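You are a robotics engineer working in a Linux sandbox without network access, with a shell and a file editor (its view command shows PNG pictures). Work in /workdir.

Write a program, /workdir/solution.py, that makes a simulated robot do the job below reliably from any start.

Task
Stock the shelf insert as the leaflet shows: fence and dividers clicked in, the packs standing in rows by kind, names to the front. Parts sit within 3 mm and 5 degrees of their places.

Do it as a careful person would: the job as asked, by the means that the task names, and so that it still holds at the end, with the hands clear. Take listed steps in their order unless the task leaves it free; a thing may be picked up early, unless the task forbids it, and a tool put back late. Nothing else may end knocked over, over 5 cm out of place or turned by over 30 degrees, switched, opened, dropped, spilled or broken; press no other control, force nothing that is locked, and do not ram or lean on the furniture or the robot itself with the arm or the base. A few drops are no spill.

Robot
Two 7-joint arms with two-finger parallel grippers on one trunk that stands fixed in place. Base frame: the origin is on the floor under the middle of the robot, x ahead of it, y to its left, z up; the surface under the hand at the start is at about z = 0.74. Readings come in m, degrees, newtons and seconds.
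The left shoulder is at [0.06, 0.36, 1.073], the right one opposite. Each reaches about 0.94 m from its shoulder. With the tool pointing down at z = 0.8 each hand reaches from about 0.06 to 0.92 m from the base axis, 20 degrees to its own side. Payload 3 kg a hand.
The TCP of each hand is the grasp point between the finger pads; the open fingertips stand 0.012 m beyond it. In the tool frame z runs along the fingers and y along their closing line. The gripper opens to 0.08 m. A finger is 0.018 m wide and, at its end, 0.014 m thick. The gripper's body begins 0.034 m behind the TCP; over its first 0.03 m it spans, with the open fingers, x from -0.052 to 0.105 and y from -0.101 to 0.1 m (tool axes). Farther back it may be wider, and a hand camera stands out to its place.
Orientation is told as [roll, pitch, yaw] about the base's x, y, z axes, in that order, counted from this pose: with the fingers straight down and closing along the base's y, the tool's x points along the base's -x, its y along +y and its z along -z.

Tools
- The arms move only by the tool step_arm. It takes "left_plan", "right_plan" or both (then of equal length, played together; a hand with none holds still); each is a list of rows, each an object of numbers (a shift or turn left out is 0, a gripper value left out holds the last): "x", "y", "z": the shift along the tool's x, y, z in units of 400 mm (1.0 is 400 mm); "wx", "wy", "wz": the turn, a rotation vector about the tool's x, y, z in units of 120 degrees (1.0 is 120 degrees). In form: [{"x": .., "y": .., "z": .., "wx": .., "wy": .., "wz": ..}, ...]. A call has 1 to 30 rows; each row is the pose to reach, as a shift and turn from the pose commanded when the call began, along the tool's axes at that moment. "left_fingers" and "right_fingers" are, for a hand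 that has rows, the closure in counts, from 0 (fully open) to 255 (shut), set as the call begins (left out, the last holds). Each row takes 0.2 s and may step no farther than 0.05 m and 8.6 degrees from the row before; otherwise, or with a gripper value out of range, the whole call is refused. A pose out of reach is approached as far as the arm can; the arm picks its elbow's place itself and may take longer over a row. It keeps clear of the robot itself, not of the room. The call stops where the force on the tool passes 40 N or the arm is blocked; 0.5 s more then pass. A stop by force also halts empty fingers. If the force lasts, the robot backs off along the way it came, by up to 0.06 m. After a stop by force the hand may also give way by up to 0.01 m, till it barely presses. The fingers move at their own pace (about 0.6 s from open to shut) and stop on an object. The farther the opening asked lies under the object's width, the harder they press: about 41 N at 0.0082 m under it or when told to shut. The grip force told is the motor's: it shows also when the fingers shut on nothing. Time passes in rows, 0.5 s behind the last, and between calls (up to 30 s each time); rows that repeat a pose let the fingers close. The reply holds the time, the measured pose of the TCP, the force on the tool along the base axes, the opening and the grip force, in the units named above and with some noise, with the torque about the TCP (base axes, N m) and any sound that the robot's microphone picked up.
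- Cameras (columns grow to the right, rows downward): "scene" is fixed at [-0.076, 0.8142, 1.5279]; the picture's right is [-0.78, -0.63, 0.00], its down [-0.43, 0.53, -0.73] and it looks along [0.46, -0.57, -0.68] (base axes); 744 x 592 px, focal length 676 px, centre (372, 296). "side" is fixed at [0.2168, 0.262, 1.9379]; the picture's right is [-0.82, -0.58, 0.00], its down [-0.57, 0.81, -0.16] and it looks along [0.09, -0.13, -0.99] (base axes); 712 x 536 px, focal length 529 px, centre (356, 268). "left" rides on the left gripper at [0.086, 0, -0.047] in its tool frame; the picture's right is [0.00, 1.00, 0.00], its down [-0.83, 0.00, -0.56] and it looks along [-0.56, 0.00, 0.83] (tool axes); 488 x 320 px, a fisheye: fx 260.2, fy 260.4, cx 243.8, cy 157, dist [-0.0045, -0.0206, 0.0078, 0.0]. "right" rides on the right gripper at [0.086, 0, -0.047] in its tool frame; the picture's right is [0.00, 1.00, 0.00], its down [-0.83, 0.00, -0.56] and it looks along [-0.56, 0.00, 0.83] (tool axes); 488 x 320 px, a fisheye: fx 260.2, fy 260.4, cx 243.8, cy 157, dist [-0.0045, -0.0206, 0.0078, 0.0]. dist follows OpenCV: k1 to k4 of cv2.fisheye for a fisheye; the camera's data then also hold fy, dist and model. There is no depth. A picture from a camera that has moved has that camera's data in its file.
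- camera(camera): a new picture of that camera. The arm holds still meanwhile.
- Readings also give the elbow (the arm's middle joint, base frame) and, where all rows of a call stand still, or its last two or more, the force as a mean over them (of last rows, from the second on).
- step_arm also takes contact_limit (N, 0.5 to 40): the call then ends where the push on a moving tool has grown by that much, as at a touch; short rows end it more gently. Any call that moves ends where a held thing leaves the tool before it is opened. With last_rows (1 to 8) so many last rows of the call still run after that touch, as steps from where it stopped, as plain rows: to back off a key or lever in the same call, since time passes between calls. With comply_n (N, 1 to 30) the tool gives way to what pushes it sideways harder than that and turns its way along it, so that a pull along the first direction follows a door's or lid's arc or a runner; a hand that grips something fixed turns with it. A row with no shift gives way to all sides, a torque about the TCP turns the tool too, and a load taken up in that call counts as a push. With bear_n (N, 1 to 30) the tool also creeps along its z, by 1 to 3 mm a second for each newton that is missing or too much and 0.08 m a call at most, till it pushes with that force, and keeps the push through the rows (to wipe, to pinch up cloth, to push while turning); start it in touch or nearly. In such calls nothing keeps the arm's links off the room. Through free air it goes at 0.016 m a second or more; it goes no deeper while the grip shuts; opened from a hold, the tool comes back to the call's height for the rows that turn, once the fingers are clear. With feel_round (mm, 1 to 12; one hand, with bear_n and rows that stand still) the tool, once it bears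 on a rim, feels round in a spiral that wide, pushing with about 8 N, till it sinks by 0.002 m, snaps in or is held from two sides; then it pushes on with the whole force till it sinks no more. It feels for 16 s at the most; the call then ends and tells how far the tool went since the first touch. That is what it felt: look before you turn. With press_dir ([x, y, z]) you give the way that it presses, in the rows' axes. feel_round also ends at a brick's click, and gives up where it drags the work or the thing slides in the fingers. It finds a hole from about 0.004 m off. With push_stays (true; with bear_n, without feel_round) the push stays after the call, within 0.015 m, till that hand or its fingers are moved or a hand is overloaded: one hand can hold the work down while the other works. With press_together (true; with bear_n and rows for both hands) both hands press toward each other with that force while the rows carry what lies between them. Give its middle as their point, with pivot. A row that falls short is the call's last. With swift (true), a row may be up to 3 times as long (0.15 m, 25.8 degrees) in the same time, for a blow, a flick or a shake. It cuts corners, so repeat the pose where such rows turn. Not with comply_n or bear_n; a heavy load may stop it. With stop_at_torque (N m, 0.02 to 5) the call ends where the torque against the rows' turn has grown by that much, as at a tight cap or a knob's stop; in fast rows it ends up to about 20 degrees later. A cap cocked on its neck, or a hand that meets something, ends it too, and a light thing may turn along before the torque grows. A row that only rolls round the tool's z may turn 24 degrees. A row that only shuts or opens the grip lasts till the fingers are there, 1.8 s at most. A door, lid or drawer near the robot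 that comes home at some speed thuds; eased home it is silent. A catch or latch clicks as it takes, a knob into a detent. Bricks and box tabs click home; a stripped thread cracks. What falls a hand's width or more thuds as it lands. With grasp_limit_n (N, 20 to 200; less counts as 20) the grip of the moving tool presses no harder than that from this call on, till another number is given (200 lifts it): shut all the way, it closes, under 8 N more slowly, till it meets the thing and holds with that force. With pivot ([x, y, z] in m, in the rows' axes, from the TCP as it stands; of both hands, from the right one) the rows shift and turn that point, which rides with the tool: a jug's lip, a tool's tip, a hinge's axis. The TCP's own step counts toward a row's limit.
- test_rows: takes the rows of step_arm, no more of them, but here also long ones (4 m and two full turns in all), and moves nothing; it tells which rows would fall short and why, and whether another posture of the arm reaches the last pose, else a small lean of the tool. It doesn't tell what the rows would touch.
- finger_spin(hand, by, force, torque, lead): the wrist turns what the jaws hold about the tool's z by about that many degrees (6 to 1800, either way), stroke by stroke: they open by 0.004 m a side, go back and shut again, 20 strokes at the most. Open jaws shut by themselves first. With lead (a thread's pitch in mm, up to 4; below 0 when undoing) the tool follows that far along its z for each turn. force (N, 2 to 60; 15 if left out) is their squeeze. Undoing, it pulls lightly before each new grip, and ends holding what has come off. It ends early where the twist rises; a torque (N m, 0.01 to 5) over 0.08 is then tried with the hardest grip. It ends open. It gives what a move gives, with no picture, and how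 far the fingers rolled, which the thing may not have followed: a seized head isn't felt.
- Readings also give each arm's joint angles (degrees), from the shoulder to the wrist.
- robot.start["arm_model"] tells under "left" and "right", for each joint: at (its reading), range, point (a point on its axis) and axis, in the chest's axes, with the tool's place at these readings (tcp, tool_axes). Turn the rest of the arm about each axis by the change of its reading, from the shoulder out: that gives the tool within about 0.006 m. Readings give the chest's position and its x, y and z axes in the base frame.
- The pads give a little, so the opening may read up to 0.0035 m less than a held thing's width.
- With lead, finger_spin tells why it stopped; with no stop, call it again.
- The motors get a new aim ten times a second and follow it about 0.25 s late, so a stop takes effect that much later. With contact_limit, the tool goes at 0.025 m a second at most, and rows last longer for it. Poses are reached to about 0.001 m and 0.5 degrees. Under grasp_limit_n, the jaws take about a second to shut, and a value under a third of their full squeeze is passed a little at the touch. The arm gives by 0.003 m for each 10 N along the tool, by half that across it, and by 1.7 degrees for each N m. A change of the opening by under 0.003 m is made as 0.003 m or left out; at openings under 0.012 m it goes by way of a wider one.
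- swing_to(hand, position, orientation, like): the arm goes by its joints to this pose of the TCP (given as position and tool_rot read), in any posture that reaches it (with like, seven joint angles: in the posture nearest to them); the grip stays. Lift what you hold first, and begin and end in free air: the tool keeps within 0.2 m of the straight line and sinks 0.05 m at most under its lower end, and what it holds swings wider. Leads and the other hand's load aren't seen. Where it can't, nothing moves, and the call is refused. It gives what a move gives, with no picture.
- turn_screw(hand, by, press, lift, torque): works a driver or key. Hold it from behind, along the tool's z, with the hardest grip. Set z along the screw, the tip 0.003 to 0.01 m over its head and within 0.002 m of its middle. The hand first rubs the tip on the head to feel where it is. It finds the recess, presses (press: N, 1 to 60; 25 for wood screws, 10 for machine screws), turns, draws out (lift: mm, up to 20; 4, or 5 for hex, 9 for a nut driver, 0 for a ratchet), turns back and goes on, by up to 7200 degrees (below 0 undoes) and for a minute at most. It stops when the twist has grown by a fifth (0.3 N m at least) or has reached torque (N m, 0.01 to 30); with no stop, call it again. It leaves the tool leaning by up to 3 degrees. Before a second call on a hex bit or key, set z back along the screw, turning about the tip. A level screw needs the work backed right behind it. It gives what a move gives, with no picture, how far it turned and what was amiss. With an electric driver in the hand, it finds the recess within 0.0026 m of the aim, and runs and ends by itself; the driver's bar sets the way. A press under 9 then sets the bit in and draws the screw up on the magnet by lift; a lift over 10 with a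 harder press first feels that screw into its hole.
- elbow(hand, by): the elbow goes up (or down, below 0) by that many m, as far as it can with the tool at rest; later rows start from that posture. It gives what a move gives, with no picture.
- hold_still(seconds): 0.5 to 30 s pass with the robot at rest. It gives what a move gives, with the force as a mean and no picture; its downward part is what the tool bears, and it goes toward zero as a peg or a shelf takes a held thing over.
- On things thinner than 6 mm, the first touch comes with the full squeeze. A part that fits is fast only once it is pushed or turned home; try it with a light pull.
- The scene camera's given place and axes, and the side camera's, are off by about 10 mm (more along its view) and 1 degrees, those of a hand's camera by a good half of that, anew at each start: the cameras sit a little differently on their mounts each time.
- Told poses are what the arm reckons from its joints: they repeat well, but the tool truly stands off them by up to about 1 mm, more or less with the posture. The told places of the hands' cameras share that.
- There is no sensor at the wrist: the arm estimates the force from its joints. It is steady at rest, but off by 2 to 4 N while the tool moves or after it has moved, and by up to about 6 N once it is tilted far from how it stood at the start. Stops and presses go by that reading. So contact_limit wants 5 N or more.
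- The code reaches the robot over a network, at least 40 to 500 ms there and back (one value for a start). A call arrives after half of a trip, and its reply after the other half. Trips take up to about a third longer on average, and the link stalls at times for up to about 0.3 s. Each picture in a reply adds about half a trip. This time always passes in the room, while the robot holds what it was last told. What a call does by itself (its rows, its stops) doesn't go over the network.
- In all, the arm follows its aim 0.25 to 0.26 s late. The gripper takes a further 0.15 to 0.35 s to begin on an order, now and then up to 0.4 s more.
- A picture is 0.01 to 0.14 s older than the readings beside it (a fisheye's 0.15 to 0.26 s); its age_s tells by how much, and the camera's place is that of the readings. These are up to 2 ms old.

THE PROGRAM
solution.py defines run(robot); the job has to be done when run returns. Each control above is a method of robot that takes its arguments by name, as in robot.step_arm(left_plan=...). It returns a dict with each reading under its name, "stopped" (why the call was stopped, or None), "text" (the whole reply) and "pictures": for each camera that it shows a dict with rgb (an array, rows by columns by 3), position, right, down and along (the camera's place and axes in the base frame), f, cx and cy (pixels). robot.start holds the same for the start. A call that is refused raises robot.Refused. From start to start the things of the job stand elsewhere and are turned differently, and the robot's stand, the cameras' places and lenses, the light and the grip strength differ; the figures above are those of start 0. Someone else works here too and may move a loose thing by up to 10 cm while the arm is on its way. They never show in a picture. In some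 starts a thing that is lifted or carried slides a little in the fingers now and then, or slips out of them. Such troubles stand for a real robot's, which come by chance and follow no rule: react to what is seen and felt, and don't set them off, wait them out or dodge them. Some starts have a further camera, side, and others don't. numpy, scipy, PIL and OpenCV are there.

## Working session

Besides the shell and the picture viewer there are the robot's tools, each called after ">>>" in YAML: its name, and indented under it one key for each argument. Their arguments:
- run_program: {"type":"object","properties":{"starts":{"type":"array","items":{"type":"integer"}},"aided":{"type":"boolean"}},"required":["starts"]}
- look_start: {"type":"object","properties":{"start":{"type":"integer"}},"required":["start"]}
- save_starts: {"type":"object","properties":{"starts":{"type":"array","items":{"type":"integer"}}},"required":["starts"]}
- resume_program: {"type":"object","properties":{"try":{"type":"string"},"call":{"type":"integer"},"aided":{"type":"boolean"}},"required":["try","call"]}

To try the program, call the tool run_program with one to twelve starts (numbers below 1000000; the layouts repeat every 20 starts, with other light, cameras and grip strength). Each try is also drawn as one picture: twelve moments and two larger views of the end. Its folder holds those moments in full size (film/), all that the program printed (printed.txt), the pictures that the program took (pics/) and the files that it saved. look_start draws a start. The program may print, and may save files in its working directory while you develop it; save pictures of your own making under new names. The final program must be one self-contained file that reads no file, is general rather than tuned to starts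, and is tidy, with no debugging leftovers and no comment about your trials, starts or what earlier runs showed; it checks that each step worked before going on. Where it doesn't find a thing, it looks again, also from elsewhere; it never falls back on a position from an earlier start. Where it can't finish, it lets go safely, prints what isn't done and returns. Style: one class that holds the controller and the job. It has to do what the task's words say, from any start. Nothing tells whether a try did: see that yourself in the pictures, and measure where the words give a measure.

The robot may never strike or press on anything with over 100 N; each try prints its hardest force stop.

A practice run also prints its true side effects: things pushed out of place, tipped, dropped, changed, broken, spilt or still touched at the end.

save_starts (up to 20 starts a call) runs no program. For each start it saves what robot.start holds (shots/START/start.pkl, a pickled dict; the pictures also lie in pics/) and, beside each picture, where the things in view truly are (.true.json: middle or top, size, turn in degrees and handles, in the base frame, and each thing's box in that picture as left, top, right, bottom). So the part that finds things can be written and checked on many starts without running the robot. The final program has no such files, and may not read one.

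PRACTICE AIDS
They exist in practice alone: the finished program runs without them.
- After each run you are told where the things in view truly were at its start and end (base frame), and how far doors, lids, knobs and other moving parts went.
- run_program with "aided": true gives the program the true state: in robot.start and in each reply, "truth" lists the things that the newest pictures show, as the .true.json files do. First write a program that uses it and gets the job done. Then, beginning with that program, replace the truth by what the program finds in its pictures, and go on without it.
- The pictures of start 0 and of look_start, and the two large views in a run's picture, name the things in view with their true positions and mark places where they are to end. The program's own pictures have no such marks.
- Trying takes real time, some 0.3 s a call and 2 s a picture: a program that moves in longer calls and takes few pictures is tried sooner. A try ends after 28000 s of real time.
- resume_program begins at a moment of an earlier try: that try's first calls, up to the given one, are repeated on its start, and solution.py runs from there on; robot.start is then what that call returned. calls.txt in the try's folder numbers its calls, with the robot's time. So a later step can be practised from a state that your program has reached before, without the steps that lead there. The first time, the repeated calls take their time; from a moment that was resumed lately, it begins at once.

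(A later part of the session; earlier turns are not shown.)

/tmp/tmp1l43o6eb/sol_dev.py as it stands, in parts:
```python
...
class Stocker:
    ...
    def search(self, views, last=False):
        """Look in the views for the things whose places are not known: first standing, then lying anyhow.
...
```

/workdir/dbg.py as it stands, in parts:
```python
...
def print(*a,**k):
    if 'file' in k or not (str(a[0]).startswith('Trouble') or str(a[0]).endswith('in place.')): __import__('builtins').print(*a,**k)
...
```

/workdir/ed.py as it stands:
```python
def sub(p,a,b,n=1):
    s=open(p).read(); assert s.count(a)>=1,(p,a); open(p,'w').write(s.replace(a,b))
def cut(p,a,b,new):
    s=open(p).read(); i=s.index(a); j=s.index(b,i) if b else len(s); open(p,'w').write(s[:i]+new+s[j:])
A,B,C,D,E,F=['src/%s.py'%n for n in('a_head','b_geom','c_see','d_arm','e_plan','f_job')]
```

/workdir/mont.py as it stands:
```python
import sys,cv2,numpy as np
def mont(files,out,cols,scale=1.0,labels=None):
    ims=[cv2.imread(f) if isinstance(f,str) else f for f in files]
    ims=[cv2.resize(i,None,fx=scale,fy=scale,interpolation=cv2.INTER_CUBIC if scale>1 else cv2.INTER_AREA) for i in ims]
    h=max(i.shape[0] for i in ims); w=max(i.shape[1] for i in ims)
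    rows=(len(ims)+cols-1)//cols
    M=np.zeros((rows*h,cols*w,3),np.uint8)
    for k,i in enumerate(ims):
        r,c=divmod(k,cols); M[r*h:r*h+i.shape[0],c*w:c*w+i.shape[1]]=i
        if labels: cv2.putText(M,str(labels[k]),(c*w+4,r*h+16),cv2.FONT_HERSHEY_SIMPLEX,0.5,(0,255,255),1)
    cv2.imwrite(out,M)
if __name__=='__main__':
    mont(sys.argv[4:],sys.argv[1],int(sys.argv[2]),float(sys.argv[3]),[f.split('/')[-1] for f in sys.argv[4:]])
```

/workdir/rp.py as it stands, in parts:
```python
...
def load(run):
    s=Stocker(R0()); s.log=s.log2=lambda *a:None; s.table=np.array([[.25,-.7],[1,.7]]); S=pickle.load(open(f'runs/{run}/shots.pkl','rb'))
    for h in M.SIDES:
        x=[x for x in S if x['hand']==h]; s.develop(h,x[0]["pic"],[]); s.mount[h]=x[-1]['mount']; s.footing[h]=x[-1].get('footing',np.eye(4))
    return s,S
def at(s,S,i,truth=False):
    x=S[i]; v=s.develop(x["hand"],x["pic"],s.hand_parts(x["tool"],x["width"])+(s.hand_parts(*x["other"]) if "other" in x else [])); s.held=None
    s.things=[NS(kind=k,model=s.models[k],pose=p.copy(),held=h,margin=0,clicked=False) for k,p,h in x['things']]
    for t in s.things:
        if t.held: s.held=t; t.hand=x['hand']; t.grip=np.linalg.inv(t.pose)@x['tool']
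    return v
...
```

```bash
cd /workdir; cat rp.py; cat r4.py; cat tq.py; cat sm.sh; cat lg.sh; cat ev.py
```

```text
from dev import *
from mont import mont
class R0:
    start={}
def load(run):
    s=Stocker(R0()); s.log=s.log2=lambda *a:None; s.table=np.array([[.25,-.7],[1,.7]]); S=pickle.load(open(f'runs/{run}/shots.pkl','rb'))
    for h in M.SIDES:
        x=[x for x in S if x['hand']==h]; s.develop(h,x[0]["pic"],[]); s.mount[h]=x[-1]['mount']; s.footing[h]=x[-1].get('footing',np.eye(4))
    return s,S
def at(s,S,i,truth=False):
    x=S[i]; v=s.develop(x["hand"],x["pic"],s.hand_parts(x["tool"],x["width"])+(s.hand_parts(*x["other"]) if "other" in x else [])); s.held=None
    s.things=[NS(kind=k,model=s.models[k],pose=p.copy(),held=h,margin=0,clicked=False) for k,p,h in x['things']]
    for t in s.things:
        if t.held: s.held=t; t.hand=x['hand']; t.grip=np.linalg.inv(t.pose)@x['tool']
    return v
def wire(s,v,things,sc=2,reach=3):
    im=cv2.resize(v.rgb.clip(0,255).astype('u1')[...,::-1],None,fx=sc,fy=sc,interpolation=cv2.INTER_CUBIC)
    for t in things:
        P,a,ac,n=s.match_edges(t,v,reach)
        for q,r in zip(s.pixels(v,s.apply(t.pose,P)),a):
            cv2.circle(im,tuple(np.int32((q+.5)*sc)),1,(0,255,0),-1); cv2.line(im,tuple(np.int32((q+.5)*sc)),tuple(np.int32((r+.5)*sc)),(0,0,255),1)
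    return im
if __name__=='__main__':
    s,S=load(sys.argv[1]); ims=[]; idx=[int(a) for a in sys.argv[2:]]
    for i in idx: v=at(s,S,i); ims.append(wire(s,v,s.things,1.5))
    mont(ims,'v/m.png',2,labels=idx)
from rp import *
import re
np.set_printoptions(suppress=True,precision=3)
def cases():
    for f in sorted(glob.glob('runs/023_*/log.txt'))+['runs/022_start137/log.txt','runs/022_start139/log.txt']:
        L=open(f).read().split('\n')
        for i,l in enumerate(L):
            m=re.match(r'TROUBLE (dropped|the \w+ slipped out of the fingers) \S+ pic (\d+)',l)
            if m and any(x.startswith('anchor') for x in L[i+1:i+4]): yield f.split('/')[1],int(m.group(2))
def report(s,tr):
    out=[]
    for t in tr:
        k=KIND.get(t['name'])
        if k in M.LANES and s.in_insert(s.pose(t['centre']),.05):
            c=[x for x in s.things if x.kind==k]; x=min(c,key=lambda x:np.linalg.norm(x.pose[:3,3]-t['centre']))
            e=(x.pose[:3,3]-t['centre'])*1000; tilt=np.degrees(np.arccos(x.pose[2,2].clip(-1,1)))
            if t['tilt']>2 or abs(e).max()>4: out.append(f"{k} t{t['tilt']}/{tilt:.0f} e{e.round(0)}")
    return out
if __name__=='__main__':
  C=list(cases())
  for j,(run,i0) in enumerate(C):
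    if len(sys.argv)>2 and j%2!=int(sys.argv[2]) or sys.argv[1]!='all' and str(j) not in sys.argv[1].split(','): continue
    s,S=load(run); L=[]; s.log=lambda *a:L.append(a); s.truth_error=lambda *a:''; t0=time.time()
    if len(sys.argv)==2: s.log2=s.log=lambda *a:print(*[tuple(map(float,x)) if type(x) is tuple else x for x in a if type(x) is not NS])
    V=[at(s,S,i) for i in range(i0,i0+17)]; point=np.r_[s.insert.pose[:2,3],.77]
    for t in s.things: t.clicked=t.kind in M.BLADES and s.in_insert(t.pose)
    s.recheck(V)
    for t in s.loose():
        if s.in_insert(t.pose): s.remeasure(t,s.best_views(V,t.pose[:3,3],4))
    s.find_in_lanes(V); s.search(V)
    print(j,run,i0,{k:s.missing(k) for k in M.COUNTS if s.missing(k)},report(s,S[i0+2]['truth']),[(a[0],a[1]) for a in L if a[0]!='lying'],[round(float(a[2]),2) for a in L if a[0]=='lying'],round(time.time()-t0),flush=True)
from tp import *
np.set_printoptions(precision=2,suppress=True)
def mock(s,L,out):
    s.examine=lambda t,*a:[]; s.park=lambda h:None; s.n=0; s.reading=dict(R.start,time=0); s.inspected=True
    def pick(t,p,v): s.cur=t; s.pl=p
    def put(g,final=False):
        t=s.cur
        if not final: out.append(f'aside {t.kind} {t.pose[:2,3]}>{(s.insert.pose@g)[:2,3]} up={g[2,2]:.0f}')
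        t.pose=s.insert.pose@g; t.clicked=final and t.kind in M.BLADES
    def slide(t,p): out.append(f'drag {t.kind} {s.between(p.start,p.end)[[0,1,5]]*100}'); t.pose=p.end@np.linalg.inv(p.start)@t.pose; t.slides+=1
    def ho(t,p,v):
        out.append('handover '+t.kind+' '+str(L[-1][1:6])); h=s.other(p.hand)
        t.pose=s.insert.pose@s.spare_places(t,h,np.eye(4))[0][0]
    s.pick,s.put,s.slide,s.hand_over=pick,put,slide,ho
def play(s,L,n=30):
    out=[]; mock(s,L,out); t0=time.time()
    for k in range(n):
        try:
            if not (t:=s.next_thing()): break
            s.stock(t); s.setbacks=0
        except RuntimeError as e:
            out.append(str(e)); s.setbacks+=1
            if s.setbacks>2: break
    return out+[round(time.time()-t0)]
if __name__=='__main__':
  for n in map(int,sys.argv[1:]):
    L=[]; s=world(n,L)
    print(n,*play(s,L),sep='\n  ')
#!/bin/bash
# sm.sh NNN : summary of a batch
for d in runs/$1_*; do echo "## ${d#runs/} $(tail -1 $d/log.txt | cut -c1-30) slides $(grep -c ^slide $d/log.txt) unreached $(grep -c ^unreached $d/log.txt) $(grep -E '^(touch|press|== (fence|divider))' $d/log.txt | awk '/^==/{printf " |%s",substr($2,1,1)} /^touch/{printf " %.1f",$4*1000} /^press/{printf "%s",($5=="True"?"!":"-")}') $(python ev.py $d)"
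grep -E '^(TROUBLE|SLIP|GONE|UNSEEN|short|width|no |handover|FORCE|CAP|Trace)' $d/log.txt | grep -v 'slipped out' | sed -E 's/^(handover [a-z]+ [^ ]+ [^ ]+ [^ ]+).*/\1/; s/^(UNSEEN [a-z]+).*/\1/; s/ from .*//' | cut -c1-${2:-110} | paste -sd';' | cut -c1-900 | grep .; done
#!/bin/bash
# lg.sh run [regex] : compact log
grep -E "${2:-^(==|PUT|slide|SLID|TROUBLE|no |GONE|UNSEEN|THUD|short|width|end|final|touch|####|handover|anchor|SLIP)}" runs/$1/log.txt | sed -E 's/^(PUT [a-z]+|SLID|final [a-z]+) \([^)]*\)/\1/' | cut -c1-${3:-130}
import sys,pickle,numpy as np
S=pickle.load(open(sys.argv[1]+'/shots.pkl','rb')); T={}
N={'small day pack':(.114,.0411,5,.793),'small night pack':(0,.0672,3,.793),'slim liner carton':(-.114,.0512,4,.788)}
for x in S[::-1]:
    f=[t for t in x['truth'] if t['name']=='front fence']
    if f and sum(t['name'] in N for t in x['truth'])==12:
        c=np.array(f[0]['centre'][:2])+(.0913,0); out=[]
        for t in x['truth']:
            if t['name'] in N:
                y,p,n,z=N[t['name']]; out.append((min(np.linalg.norm(np.array(t['centre'])-(*(c+(.0153+(k-(n-1)/2)*p,y)),z)) for k in range(n))*1000,abs(t['yaw']+90)))
        out=np.array(out); print('worst',np.sort(out[:,0])[::-1][:3].round(1),out[:,1].max(),'@',int(x['time'])); break
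```

```bash
cd /workdir; python - <<'E'
from ed import *
sub('rp.py',"S=pickle.load(open(f'runs/{run}/shots.pkl','rb'))\n","S=pickle.load(open(f'runs/{run}/shots.pkl','rb'))\n    st=pickle.load(open(f'runs/{run}/states.pkl','rb')); s.table=pickle.loads(st[sorted(st)[1]])['table']\n")
E
cat dev.py | head -30; (OMP_NUM_THREADS=1 python r4.py 0,1,15 x > o0 2>&1 ; ) & OMP_NUM_THREADS=1 python r4.py 10 2>&1 | cut -c1-200; wait; OMP_NUM_THREADS=1 python r4.py 0,1,15 2>&1 | cut -c1-200
```

```text
import glob,pickle,numpy as np,cv2,time
from types import SimpleNamespace as NS
src=''.join(open(f).read() for f in sorted(glob.glob('/workdir/src/*.py')))
import os,tempfile; _d=tempfile.mkdtemp(); open(_d+'/sol_dev.py','w').write(src)
import sys; sys.path.insert(0,_d)
import sol_dev as M
from sol_dev import Stocker,Rotation
KIND={'small day pack':'day','small night pack':'night','slim liner carton':'liner','front fence':'fence','lane divider':'divider','shelf insert':'insert','shelf insert leaflet':'leaflet'}
def true_pose(t):
    k=KIND[t['name']]; c=list(t['centre']); P=Stocker.pose
    if k=='insert': c[2]=.74
    if k=='leaflet': return P(c,(0,0,t['yaw']))@P((0,-0.02,0))
    if k=='divider':
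        return P(c,(0,0,t['yaw']))@P(turn=(0,t['tilt'],0))@P(turn=(0,0,90))
    if k in('day','night') and t['tilt']==0 and c[2]<.78: c[2]=.7795
    return P(c,(0,0,t['yaw']))
def blank():
    s=Stocker.__new__(Stocker); s.random=np.random.default_rng(0)
    s.models={k:s.build_model(v,M.PRINTS.get(k,()),k=='leaflet') for k,v in M.SHAPES.items()}
    s.palette=np.float32(list(M.COLOURS.values())); s.mount={h:np.eye(4) for h in M.SIDES}; s.balance={}
    s.table=np.array([[.24,-.8],[1,.8]]); s.things=[]
    return s
def mkview(s,sh):
    T=np.eye(4); T[:3,:3]=sh['pose'][1]; T[:3,3]=sh['pose'][0]
    p=sh['pic']; told=np.eye(4); told[:3]=np.array([p['right'],p['down'],p['along'],p['position']]).T
    C=np.eye(4); a=np.radians(34.18); C[:3]=np.array([[0,1,0],[-np.cos(a),0,-np.sin(a)],[-np.sin(a),0,np.cos(a)],[.086,0,-.047]]).T
    v=s.develop(sh['hand'],p,told@np.linalg.inv(C),sh.get('width',0.08)); v.sh=sh; v.T=T; return v
def thing(s,t): return NS(kind=KIND[t['name']],model=s.models[KIND[t['name']]],pose=true_pose(t))
def draw(s,v,things,sc=2):
    im=cv2.resize(v.rgb.clip(0,255).astype('u1')[...,::-1],None,fx=sc,fy=sc,interpolation=cv2.INTER_CUBIC)
lying 90 0.6209667 [0.408 0.048 0.771]
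lying -90 0.47363943 [0.412 0.031 0.771]
day True False [0.537 0.172 0.78 ] (0.33, 0.72, 0.14, 1.31, 0.14, 0.33) 0.51
day True False [0.543 0.181 0.777] (0.35, 0.67, 0.23, 1.19, -0.1, 0.33) 0.32
day True False [0.541 0.167 0.78 ] (0.18, 0.7, 0.11, 1.36, 0.07, 0.33) 0.3
day True False [0.746 0.075 0.78 ] (0.19, 0.89, 0.0, 0.39, 0.03, 0.0) 0.24
day True False [0.712 0.207 0.78 ] (0.13, 0.83, 0.16, 0.91, 0.18, 0.0) 0.24
day False True [0.532 0.17  0.792] (0.57, 0.84, 0.57, 1.94, 0.54, 0.33) 0.49
10 023_start207 117 {} ['day t76/76 e[ 1. -0.  1.]'] [] [] 27
lying 90 0.6212753 [ 0.509 -0.001  0.771]
lying -90 0.4613475 [0.387 0.008 0.771]
day True False [0.568 0.157 0.777] (0.07, 0.63, 0.1, 1.3, -0.08, 0.3) 0.42
day True False [0.532 0.159 0.794] (0.19, 0.68, 0.16, 1.35, 0.05, 0.06) 0.28
day True False [0.574 0.147 0.794] (0.34, 0.68, 0.14, 1.59, 0.16, 0.06) 0.28
day True False [ 0.866 -0.082  0.78 ] (0.18, 0.88, 0.0, 0.45, 0.02, 0.0) 0.26
day True False [ 0.867 -0.185  0.78 ] (0.17, 0.87, 0.0, 0.41, 0.08, 0.06) 0.25
day False False [0.559 0.157 0.8  ] (0.24, 0.64, 0.14, 1.12, 0.15, 0.3) 0.42
day False False [0.552 0.147 0.794] (0.39, 0.65, 0.28, 1.09, 0.0, 0.33) 0.35
day False True [0.554 0.131 0.794] (0.67, 0.83, 0.68, 1.82, 0.79, 0.3, 0.73) 0.34
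0 023_start201 95 {} ['day t16/180 e[ -4. -13. -11.]'] [] [] 31
lying 90 0.6581194 [ 0.509 -0.003  0.771]
lying -90 0.4842249 [0.503 0.096 0.771]
day True False [ 0.867 -0.077  0.78 ] (0.19, 0.89, 0.0, 0.38, -0.04, 0.0) 0.25
day True False [0.585 0.056 0.794] (-0.02, 0.67, 0.03, 1.65, -0.08, 0.06) 0.25
day True False [0.842 0.028 0.78 ] (0.19, 0.89, 0.0, 0.82, 0.02, 0.0) 0.25
day True False [ 0.868 -0.184  0.78 ] (0.19, 0.89, 0.0, 0.43, 0.1, 0.06) 0.24
day True False [0.837 0.059 0.78 ] (0.13, 0.83, 0.14, 0.77, 0.06, 0.0) 0.23
day False False [0.569 0.056 0.842] (0.55, 0.85, 0.2, 1.94, 0.56, 0.33) 0.28
day False True [0.577 0.063 0.837] (0.82, 0.93, 0.73, 1.91, 1.04, 0.33) 0.26
1 023_start201 121 {} ['day t49/49 e[ 1. -1.  0.]'] [] [] 31
lying 90 0.59182835 [ 0.457 -0.     0.771]
lying -90 0.47380534 [ 0.451 -0.096  0.771]
day True False [0.456 0.161 0.794] (0.18, 0.63, 0.15, 1.4, -0.0, 0.06) 0.44
day True False [ 0.875 -0.59   0.78 ] (0.28, 0.9, 0.0, 0.13, 0.0, 0.0) 0.3
day True False [0.785 0.129 0.78 ] (0.18, 0.88, 0.0, 0.94, 0.12, 0.0) 0.26
day True False [ 0.86  -0.601  0.808] (0.29, 0.97, 0.3, 0.18, -0.0, 0.33) 0.26
day True False [0.454 0.166 0.794] (0.18, 0.61, 0.12, 1.41, 0.04, 0.06) 0.25
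day False False [0.463 0.142 0.794] (0.47, 0.75, 0.09, 1.2, 0.03, 0.0) 0.43
day False False [0.474 0.16  0.771] (0.05, 0.68, 0.07, 1.41, 0.05, 0.0) 0.35
day False True [0.475 0.145 0.804] (0.69, 0.86, 0.61, 1.9, 0.79, 0.33) 0.34
15 023_start211 91 {} ['day t17/17 e[-1.  1.  0.]'] [] [] 34
```

```bash
cd /workdir; cat runs/02[23]_*/log.txt | grep -E '^(PUT|final|examine|SLID|hover)' | python -c "
import sys,re,collections,numpy as np
D=collections.defaultdict(list)
for l in sys.stdin:
    m=re.search(r'\(([^)]*)\)',l); v=[float(x) for x in m.group(1).split()]
    if len(v)==7: D[(l.split()[0],l.split()[1] if l.split()[1].isalpha() else '',v[5]>=.3)].append((v[6],v[2],v[0]))
for k in sorted(D): a=np.array(D[k]); print(k,len(a),np.percentile(a[:,0],(0,2,10,50)).round(2), np.percentile(a[:,1],(10,50,90,100)).round(2))
"; cat fe.py
```

```text
('PUT', 'day', False) 109 [0.7  0.73 0.8  0.91] [0.58 0.7  0.77 0.82]
('PUT', 'night', False) 136 [0.7  0.72 0.77 0.89] [0.24 0.35 0.5  0.62]
('SLID', '', False) 104 [0.87 0.93 0.93 0.95] [0.4  0.57 0.68 0.73]
('examine', 'day', False) 313 [0.7  0.83 0.9  0.92] [0.5  0.62 0.72 0.85]
('examine', 'night', False) 280 [0.71 0.77 0.87 0.94] [0.36 0.49 0.61 0.7 ]
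('final', 'day', False) 75 [0.88 0.9  0.92 0.95] [0.52 0.61 0.72 0.8 ]
('final', 'night', False) 44 [0.89 0.91 0.92 0.95] [0.34 0.44 0.52 0.55]
('hover', '', False) 312 [0.74 0.77 0.84 0.92] [0.37 0.52 0.65 0.74]
import re,glob,sys,numpy as np
D={}
for f in sum((glob.glob(f'runs/{p}_*/log.txt') for p in sys.argv[1:]),[]):
    for l in open(f):
        m=re.search(r'err\[([^\]]*)\]( |$)',l)
        if m and l.split()[0] in('final','PUT','SLID','examine'):
            w=l.split(); 
            if w[0]!='SLID': kind=w[1]
            e=np.array(m.group(1).split(),float)
            if w[0]=='examine' and last not in ('PUT','SLID','final'): continue
            if abs(e[:2]).max()<4 and abs(e[3])<10: D.setdefault((w[0],kind),[]).append(e)
        if l.split()[0] in('final','PUT','SLID','took','hover'): last=l.split()[0]
        if l.startswith('calibrated'): last=''
for k in sorted(D): v=np.array(D[k]); print(k,len(v),v.mean(0).round(2),v.std(0).round(2))
```

```bash
cd /workdir; grep -hE '^handover' runs/0[12]*/log.txt | awk '$6==0.012' | cut -c1-120 | head -30; echo; grep -hE '^handover' runs/0[12]*/log.txt | awk '{print $5,$6}' | sort | uniq -c; grep -hE '^plan' runs/02*/log.txt | awk '{print $5,$6}' | sort | uniq -c;  grep -E -A7 '^plan [a-z]+ [^ ]+ [^ ]+ [^ ]+ 0.012' runs/02*/log.txt | grep -E 'plan|took|width|SLIP|PUT|TROUBLE' | cut -c6-170 | head -60
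```

```text
handover left 7.5 0 0.079 0.012 [(-0.259 -0.966 -0) (0.031 0.027 0)] [(0.866 0 -0.5) (-0.032 0 0.005)] [0.03 -0.68 -0.74
handover left 8.83 0 0.079 0.012 [(-0.5 0.866 0) (0.034 -0.017 -0)] [(0.5 0 -0.866) (-0.038 0 0.025)] [0.09 -0.64 -0.77]
handover left 6.16 0 0.079 0.012 [(0.259 -0.966 0) (-0.031 0.027 -0)] [(-0.866 -0 -0.5) (0.032 0 0.018)] [0.06 -0.71 -0.
handover left 12.89 36 0.079 0.012 [(0.707 -0.707 0) (-0.017 0.017 -0)] [(-0.866 -0 -0.5) (0.033 0 0.019)] [0.47 -0.84 -
handover right 11.45 0 0.079 0.012 [(0.259 -0.966 0) (-0.029 0.017 -0)] [(-0.707 -0 -0.707) (0.041 0 0.017)] [0.77 0.57 
handover right 12.73 0 0.079 0.012 [(0.259 -0.966 0) (-0.029 0.017 -0)] [(-0.866 -0 -0.5) (0.033 0 0.019)] [0.75 0.6 -0.
handover right 13.01 0 0.079 0.012 [(0.259 -0.966 0) (-0.029 0.017 -0)] [(-0.866 -0 -0.5) (0.04 0 0.023)] [0.8 0.53 -0.2
handover right 12.69 0 0.079 0.012 [(0.259 -0.966 0) (-0.029 0.017 -0)] [(-0.866 -0 -0.5) (0.04 0 0.009)] [0.55 0.75 -0.
handover right 11.3 0 0.079 0.012 [(0.259 -0.966 0) (-0.029 0.017 -0)] [(-0.866 -0 -0.5) (0.033 0 0.019)] [0.68 0.68 -0.
handover right 12.23 0 0.079 0.012 [(-0.259 0.966 0) (0.029 -0.017 -0)] [(0.866 0 -0.5) (-0.032 0 0.032)] [0.72 0.64 -0.
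handover right 6.64 0 0.079 0.012 [(-0.259 0.966 0) (0.029 -0.017 -0)] [(0.866 0 -0.5) (-0.04 0 0.023)] [0.49 0.8 -0.35]
handover right 13.33 0 0.079 0.012 [(-0.707 0.707 0) (0.017 -0.017 -0)] [(0.866 0 -0.5) (-0.033 0 0.019)] [0.34 0.87 -0.
handover right 9.85 0 0.079 0.012 [(-0.707 -0.707 -0) (0.041 0.017 0)] [(0.259 0 -0.966) (-0.031 0 0.026)] [-0.22 0.51 -
handover right 6.93 0 0.079 0.012 [(-0.259 -0.966 -0) (0.029 0.017 0)] [(0.866 0 -0.5) (-0.04 0 0.023)] [0.69 0.66 -0.29
handover right 8.85 0 0.079 0.012 [(-0.5 0.866 0) (0.01 -0.017 -0)] [(0.866 0 -0.5) (-0.033 0 0.019)] [-0.14 0.71 -0.69]
handover left 9.96 0 0.079 0.012 [(0.259 -0.966 0) (-0.029 0.017 -0)] [(-0.866 -0 -0.5) (0.033 0 0.005)] [-0.41 -0.31 -0
handover left 10.01 0 0.079 0.012 [(0.259 -0.966 0) (-0.029 0.017 -0)] [(-0.866 -0 -0.5) (0.033 0 0.005)] [0.52 -0.81 -0
handover left 10.14 0 0.079 0.012 [(0.5 -0.866 0) (-0.01 0.017 -0)] [(-0.866 -0 -0.5) (0.04 0 0.009)] [0.26 -0.92 -0.31]

      1 0.004 0.011
      4 0.006 0.0053
      1 0.034 0.026
      5 0.068 0.026
     18 0.079 0.012
     17 0.079 0.018
      3 0.079 0.026
     69 0.004 0.011
     31 0.004 0.016
     26 0.034 0.01
      4 0.034 0.012
     20 0.034 0.015
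      4 0.034 0.018
    130 0.034 0.02
      4 0.034 0.026
     51 0.045 0.01
      4 0.045 0.012
     29 0.045 0.015
      2 0.045 0.018
     22 0.045 0.02
     96 0.045 0.026
      3 0.055 0.012
      2 0.055 0.015
     86 0.055 0.02
    116 0.055 0.026
      1 0.079 0.012
      1 0.079 0.018
      3 0.079 0.026
020_start111/log.txt:plan left 3.82 2 0.045 0.012 [0.034 0 0.034] [-0.48 -0.26 -0.84] [(0.707 -0 -0.707) (0.602 0.366 0.808)]
020_start111/log.txt-took 0.044
020_start111/log.txt-PUT liner (0.89 0.98 0.77 0.31 1.07 0) [0.0073 0.8549] err[1.4 1.3 0 -0.1] TRUE[-9.5 -2.5 -0 -149 0]
020_start113/log.txt:plan right 4.56 0 0.034 0.012 [0.039 0 0.039] [-0.32 0.63 -0.7] [(0.612 -0.354 -0.707) (0.641 -0.343 0.819)]
020_start113/log.txt-took 0.0339
020_start113/log.txt-PUT day (0.93 0.94 0.82 0.27 1.13 0 0.94) [0.0027 0.3496] err[0.7 0.2 0.5 -0.7] TRUE[2.2 0.6 -0.5 151 0]
022_start137/log.txt:plan right 3.88 0 0.045 0.012 [-0.034 0 0.034] [-0.18 0.46 -0.87] [(0.354 -0.612 -0.707) (0.563 -0.382 0.808)]
022_start137/log.txt-took 0.0434
022_start137/log.txt-PUT liner (0.79 0.98 0.86 0.3 1.05 0) [0.0048 1.852] err[1 1.8 0 1.9] TRUE[-5.6 -2.7 0 30 0]
022_start137/log.txt:plan right 1.72 0 0.055 0.012 [-0.024 0 0.039] [-0.14 -0.01 -0.99] [(0 0 -1) (0.568 -0.311 0.819)]
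022_start137/log.txt-TROUBLE the night has moved 2218 pic 260
022_start137/log.txt-no plan True 180
022_start137/log.txt:plan right 3.81 0 0.055 0.012 [0 0 0.039] [-0.28 -0 -0.96] [(0 0 -1) (0.58 -0.332 0.819)]
022_start137/log.txt-took 0.056
022_start137/log.txt-SLIP night [0.563 0.002 0.841] from [0.574 0.002 0.794]
022_start137/log.txt-TROUBLE the night slipped out of the fingers 2254 pic 263
023_start201/log.txt:plan left 4.46 0 0.034 0.012 [-0.035 0 0.039] [0.43 -0.37 -0.83] [(0.224 -0.129 -0.966) (0.637 0.464 0.819)]
023_start201/log.txt-took 0.0359
023_start201/log.txt-PUT day (0.74 0.79 0.58 0.3 0.75 0.03 0.89) [0.0226 0.7014] err[0.2 -0.9 0.5 -2.3] TRUE[10.8 20.7 -0.5 -27 0]
023_start201/log.txt:plan right 6.58 0 0.045 0.012 [-0.034 0 0.034] [0.22 0.69 -0.69] [(0.354 -0.612 -0.707) (0.55 -0.384 0.808)]
023_start201/log.txt-took 0.0476
023_start201/log.txt-PUT liner (0.94 0.94 1 0.35 0.89 0) [0.0068 10.02] err[0.4 1.1 0 0] TRUE[4.6 2.4 -0 -50 0]
023_start202/log.txt:plan right 2.56 7 0.079 0.012 [0.005 0.017 0] [0.24 0.17 -0.96] [(0.153 -0.209 -0.966) (0.503 -0.251 0.774)]
023_start202/log.txt-took 0.0788
023_start202/log.txt-PUT day (0.82 0.83 0.55 0.49 -0 0) [0.0022 1.643] err[-1.3 0.3 0 179.5]tilt90 TRUE[0.1 -2.4 0 -55 90]
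023_start202/log.txt:plan left 3.38 0 0.034 0.012 [-0.045 0 0.037] [0.06 -0.61 -0.79] [(0.433 -0.25 -0.866) (0.526 0.488 0.817)]
023_start202/log.txt-took 0.0339
023_start202/log.txt-PUT day (0.78 0.81 0.31 0.25 0 0 0.75) [0.0026 0.1096] err[0.1 -0.8 0.5 -0.1] TRUE[2.2 -1.5 -0.5 -30 0]
023_start205/log.txt:plan right 7.6 0 0.055 0.012 [0.039 0 0.039] [-0.71 -0 -0.7] [(0.707 -0 -0.707) (0.614 -0.345 0.819)]
023_start205/log.txt-width 0.0009
023_start205/log.txt-TROUBLE the fingers did not take the night 813.3 pic 129
023_start207/log.txt:plan left 2.05 0 0.045 0.012 [-0.033 0 0.034] [0.5 0.18 -0.84] [(-0 -0.259 -0.966) (0.565 0.491 0.808)]
023_start207/log.txt-took 0.0433
023_start207/log.txt-PUT liner (0.93 0.93 0.94 0.32 0.89 0) [0.0009 0.4861] err[-1.2 -0.3 0 -0.5] TRUE[1.4 1.2 -0 -90 0]
023_start211/log.txt:plan left 2.35 0 0.034 0.012 [0.035 0 0.039] [-0.17 0.23 -0.96] [(-0.224 -0.129 -0.966) (0.605 0.425 0.819)]
023_start211/log.txt-took 0.035
023_start211/log.txt-PUT day (0.93 0.94 0.77 0.34 1.3 0.03 0.92) [0.0104 3.125] err[-0.3 -0.6 0.5 -0.1] TRUE[-4.9 10.1 -0.5 27 0]
```

```bash
cd /workdir; for n in 206 208; do echo "#### $n"; awk '/#### drop/{f=1} f' runs/023_start$n/log.txt | grep -E '^(==|PUT|slide|TROUBLE|no |GONE|UNSEEN|short|width|####|handover|SLIP|call|examine)' | sed -E 's/^(PUT [a-z]+|SLID|final [a-z]+|examine [a-z]+) \([^)]*\)/\1/' | cut -c1-100 | tail -n 45 | paste -sd'|' | cut -c1-2500; done
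```

```text
#### 206
== liner [0.636 -0.258 0.774] 2806 pic 265|examine liner 0.09541 err[0.3 -0.6 0 0.5]|no plan True 90|PUT liner [0.0011 0.0925] err[0.9 0.2 0 -0.1] TRUE[-0.6 -1.2 0 -60 0]|call 1340|== liner [0.576 -0.377 0.774] 2850 pic 268|examine liner 0.1032 err[-0.4 -1.1 0 0.2]|no plan True 102|TROUBLE something is in the way of the liner 2889 pic 270|TROUBLE something is in the way of the liner 2899 pic 270|TROUBLE something is in the way of the liner 2908 pic 270|TROUBLE something is in the way of the liner 2920 pic 270|SLIP liner [0.61 -0.317 0.885] from [0.576 -0.377 0.774]|TROUBLE the liner slipped out of the fingers 2923 pic 270|call 1370|call 1379|== liner [0.592 -0.353 0.774] 2940 pic 273|examine liner 0.08945 err[-0.1 -1 0 0.2]|no plan True 90|PUT liner [0.0003 0.1743] err[0.6 0.1 0 -0.2] TRUE[-0.6 -0.2 0 -120 0]|call 1396|== liner [0.576 -0.296 0.774] 2982 pic 276|examine liner 0.1139 err[0 -1.1 0 0]|no plan True 108|PUT liner [0.0012 0.3336] err[0.4 0.5 0 -0.3] TRUE[0.4 -1.2 0 150 0]|call 1412|== liner [0.577 -0.377 0.774] 3025 pic 279|examine liner 0.07004 err[-0.8 -1.6 0 -0.6]|no plan True 98|PUT liner [0.0026 0.2516] err[0.2 0.3 0 0.3] TRUE[1.4 -2.2 0 -30 0]|call 1429|== liner [0.577 -0.298 0.774] 3076 pic 282|examine liner 0.1072 err[-0.6 -0.3 0 0.1]|no plan True 126|PUT liner [0.0032 0.2926] err[0.4 0.2 0 -0.3] TRUE[0.5 -3.2 0 120 0]|call 1446|== liner [0.637 -0.259 0.774] 3128 pic 285|examine liner 0.07002 err[-1.3 -0.7 0 -0]|no plan True 126|PUT liner [0.0013 0.3076] err[1.1 1.1 0 -0.3] TRUE[-0.6 -2.2 0 -30 0]|call 1463|== liner [0.576 -0.377 0.774] 3183 pic 288|examine liner 0.09787 err[0.2 -0.3 0 -0.2]|no plan True 98|PUT liner [0.0017 0.2179] err[1.2 -0.3 0 -0.2] TRUE[-0.6 -1.2 0 150 0]
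#### 208
TROUBLE there is no way to take the liner 1865 pic 212|call 913|== liner [0.601 0.118 0.762] 1865 pic 212|examine liner 0.0383 err[-1.8 -0.6 0.5 0]tilt90|examine liner 0.1008 err[-1.1 -0.6 0.5 -0.3]tilt90|no plan True 0|no plan False 1464|no plan True 0|no plan False 1464|no handover 0|no plan False 20112|TROUBLE there is no way to take the liner 1909 pic 214|call 921|== liner [0.601 0.118 0.762] 1909 pic 214|examine liner 0.03413 err[-1 -0.4 0.5 0.1]tilt90|examine liner 0.08946 err[-0.5 -0.5 0.5 -0.3]tilt90|no plan True 0|no plan False 1464|no plan True 0|no plan False 1464|no handover 0|no plan False 20112|TROUBLE there is no way to take the liner 1953 pic 216|call 929|== liner [0.601 0.119 0.762] 1953 pic 216|examine liner 0.04132 err[-0.8 -0.7 0.5 -0.3]tilt90|examine liner 0.09908 err[-0.6 -0.5 0.5 -0.2]tilt90|no plan True 0|no plan False 1464|no plan True 0|no plan False 1464|no handover 0|no plan False 20088|TROUBLE there is no way to take the liner 1997 pic 218|call 937|== liner [0.601 0.118 0.762] 1997 pic 218|examine liner 0.04432 err[-0.7 -0.3 0.5 -0.7]tilt90|examine liner 0.1021 err[-0.6 -0.4 0.5 -0.1]tilt90|no plan True 0|no plan False 1464|no plan True 0|no plan False 1464|no handover 0|no plan False 20088|TROUBLE there is no way to take the liner 2043 pic 220
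```

```bash
cd /workdir; grep -B8 -A8 'in the way of the liner 2889' runs/023_start206/log.txt | cut -c1-170; grep -h 'in the way' runs/0[12]*/log.txt | wc -l;  grep -c 'in the way' runs/0[12]*/log.txt | grep -v ':0'; sed -n '1345,1352p' runs/023_start206/calls.txt | cut -c1-250
```

```text
PUT liner (0.93 0.93 0.97 0.4 0.89 0) [0.0011 0.0925] err[0.9 0.2 0 -0.1] TRUE[-0.6 -1.2 0 -60 0]
call 1340
== liner [0.576 -0.377 0.774] 2850 pic 268
examine liner (0.87 0.89 1 0.39 0.8 0) 0.1032 err[-0.4 -1.1 0 0.2]
no plan True 102
plan right -0.93 0 0.045 0.026 [0 0 0.02] [0 0 -1] [(0 0 -1) (0.636 -0.256 0.794)]
hover (0.87 0.88 0.89 0.79 0.71 0) err[-0.3 -1.2 0 0.2] [0.1 -0.1 0 0 0 -0]
took 0.0435
TROUBLE something is in the way of the liner 2889 pic 270
TROUBLE something is in the way of the liner 2899 pic 270
TROUBLE something is in the way of the liner 2908 pic 270
TROUBLE something is in the way of the liner 2920 pic 270
SLIP liner [0.61 -0.317 0.885] from [0.576 -0.377 0.774]
TROUBLE the liner slipped out of the fingers 2923 pic 270
call 1370
 guess liner True True [0.592 -0.353 0.774] (0.84 0.87 0.96 0.74 0.65 0) 0.55
call 1379
40
runs/013_start11/log.txt:3
runs/016_start73/log.txt:10
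runs/018_start2002/log.txt:1
runs/023_start202/log.txt:9
runs/023_start206/log.txt:10
runs/023_start214/log.txt:7
1345 2870.7 s step_arm
1346 2870.9 s camera
1347 2872.4 s step_arm
1348 2874.8 s step_arm
1349 2877.0 s step_arm
1350 2878.1 s step_arm
1351 2883.3 s step_arm
1352 2888.1 s step_arm
```

```bash
cd /workdir; for r in 023_start202 023_start214 023_start206 018_start2002; do echo "## $r"; grep -E -B4 -A1 'in the way' runs/$r/log.txt | grep -vE '^(call|examine|no plan)' | cut -c1-150 | head -22; done; cat > q1.py <<'E'
from rp import *
s,S=load('023_start206'); v=at(s,S,269); print([(t['name'],t['centre'],t['tilt']) for t in S[269]['truth']]); 
mont([S[i]['pic']['rgb'][...,::-1] for i in (268,269,270,271)],'v/m.png',2)
E
python q1.py
```

```text
## 023_start202
plan left -0.59 0 0.034 0.02 [0 0 0.031] [0 0 -1] [(-0.208 0 -0.978) (0.464 0.113 0.827)]
hover (0.81 0.85 0.64 0.77 0.87 0 0.91) err[-0.6 -0.8 0.5 -0.5] [-0.1 0.4 0 0 0 -1.2]
took 0.0343
TROUBLE something is in the way of the day 1662 pic 219
down 0.0003
--
plan left -0.48 0 0.034 0.02 [0 0 0.031] [0 0 -1] [(-0.208 0 -0.978) (0.465 0.113 0.827)]
hover (0.85 0.87 0.64 0.77 0.99 0 0.92) err[-0.9 0.1 0.5 -0.8] [0.1 0.2 0 0 0 -1.5]
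took 0.0343
TROUBLE something is in the way of the day 1786 pic 239
down 0.0005
--
plan left -0.32 0 0.034 0.02 [0 0 0.031] [0 0 -1] [(-0.208 0 -0.978) (0.465 0.113 0.827)]
hover (0.83 0.86 0.62 0.77 0.92 0 0.91) err[-1.1 -0.2 0.5 -1] [-0.4 0.4 0 0 0 -1.3]
took 0.0343
TROUBLE something is in the way of the day 1908 pic 259
down 0
--
plan left -0.43 0 0.034 0.02 [0 0 0.031] [0 0 -1] [(-0.208 0 -0.978) (0.465 0.113 0.827)]
hover (0.85 0.87 0.62 0.77 0.98 0 0.93) err[-0.8 -0.3 0.5 -0.7] [0.1 -0 0 0 0 -1.5]
took 0.0343
TROUBLE something is in the way of the day 2031 pic 279
## 023_start214
plan right -0.44 0 0.034 0.02 [0 0 0.031] [0 0 -1] [(-0.208 -0 -0.978) (0.424 0.115 0.827)]
hover (0.81 0.89 0.6 0.74 0.96 0 0.94) err[0.2 1.9 0.5 0.2] [-0.3 -0.5 0 0 0 -0.3]
took 0.0344
TROUBLE something is in the way of the day 913.8 pic 130
SLIP day [0.565 -0.272 0.833] from [0.479 -0.281 0.78]
--
plan right -0.45 0 0.034 0.02 [0.012 0 0.031] [0 0 -1] [(-0.208 -0 -0.978) (0.424 0.103 0.827)]
hover (0.82 0.89 0.61 0.74 0.96 0 0.93) err[-0.4 1.5 0.5 0.1] [0.6 -0.3 0 0 0 -0.1]
took 0.0344
TROUBLE something is in the way of the day 981.1 pic 135
down -0.0001
--
plan right 0.04 0 0.034 0.02 [0.012 0 0.031] [0 0 -1] [(-0.208 -0 -0.978) (0.424 0.103 0.827)]
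hover (0.8 0.86 0.6 0.73 0.73 0 0.83) err[0.1 0.3 0.5 -0.2] [0.4 0.3 0 0 0 -0.7]
took 0.0344
TROUBLE something is in the way of the day 1134 pic 155
down -0.0009
--
plan right 0.26 0 0.034 0.015 [0.012 0 0.036] [0 0 -1] [(-0.191 -0 -0.982) (0.424 0.103 0.832)]
hover (0.81 0.88 0.59 0.73 0.81 0 0.88) err[-0.4 1.3 0.5 0.5] [0.5 -0.2 0 0 0 -0.9]
took 0.0342
TROUBLE something is in the way of the day 1281 pic 175
## 023_start206
plan right -1.1 0 0.045 0.026 [0 0 0.02] [0 0 -1] [(0 0 -1) (0.576 -0.376 0.794)]
hover (0.9 0.91 0.93 0.74 0.64 0) err[-0.2 -0.4 0 -0] [0.2 -0.1 0 0 0 0]
took 0.0435
TROUBLE something is in the way of the liner 2437 pic 241
TROUBLE something is in the way of the liner 2447 pic 241
TROUBLE something is in the way of the liner 2456 pic 241
TROUBLE something is in the way of the liner 2467 pic 241
TROUBLE something is in the way of the liner 2478 pic 241
TROUBLE something is in the way of the liner 2492 pic 241
THUD 2496
--
plan right -0.93 0 0.045 0.026 [0 0 0.02] [0 0 -1] [(0 0 -1) (0.636 -0.256 0.794)]
hover (0.87 0.88 0.89 0.79 0.71 0) err[-0.3 -1.2 0 0.2] [0.1 -0.1 0 0 0 -0]
took 0.0435
TROUBLE something is in the way of the liner 2889 pic 270
TROUBLE something is in the way of the liner 2899 pic 270
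TROUBLE something is in the way of the liner 2908 pic 270
TROUBLE something is in the way of the liner 2920 pic 270
SLIP liner [0.61 -0.317 0.885] from [0.576 -0.377 0.774]
## 018_start2002
took 0.0345
TROUBLE row 1 steps farther than a row can; nothing moved 554.7 pic 93
TROUBLE there is no room to set the day down 554.7 pic 93
TROUBLE there is no room to set the day down 554.7 pic 93
TROUBLE something is in the way of the day 562.8 pic 93
TROUBLE there is no room to set the day down 562.8 pic 93
[('small day pack', [0.418, 0.214, 0.793], 0), ('slim liner carton', [0.424, -0.014, 0.788], 0), ('small night pack', [0.501, 0.1, 0.793], 0), ('small day pack', [0.458, 0.214, 0.793], 0), ('slim liner carton', [0.515, 0.564, 0.774], 0), ('small day pack', [0.583, 0.214, 0.793], 0), ('small night pack', [0.432, 0.099, 0.793], 0), ('small day pack', [0.499, 0.213, 0.793], 0), ('slim liner carton', [0.493, -0.095, 0.796], 33), ('small day pack', [0.541, 0.212, 0.793], 0), ('small night pack', [0.567, 0.099, 0.793], 0), ('slim liner carton', [0.576, -0.376, 0.774], 0), ('front fence', [0.393, 0.1, 0.766], 0), ('lane divider', [0.503, 0.157, 0.774], 0), ('lane divider', [0.503, 0.043, 0.774], 0)]
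```

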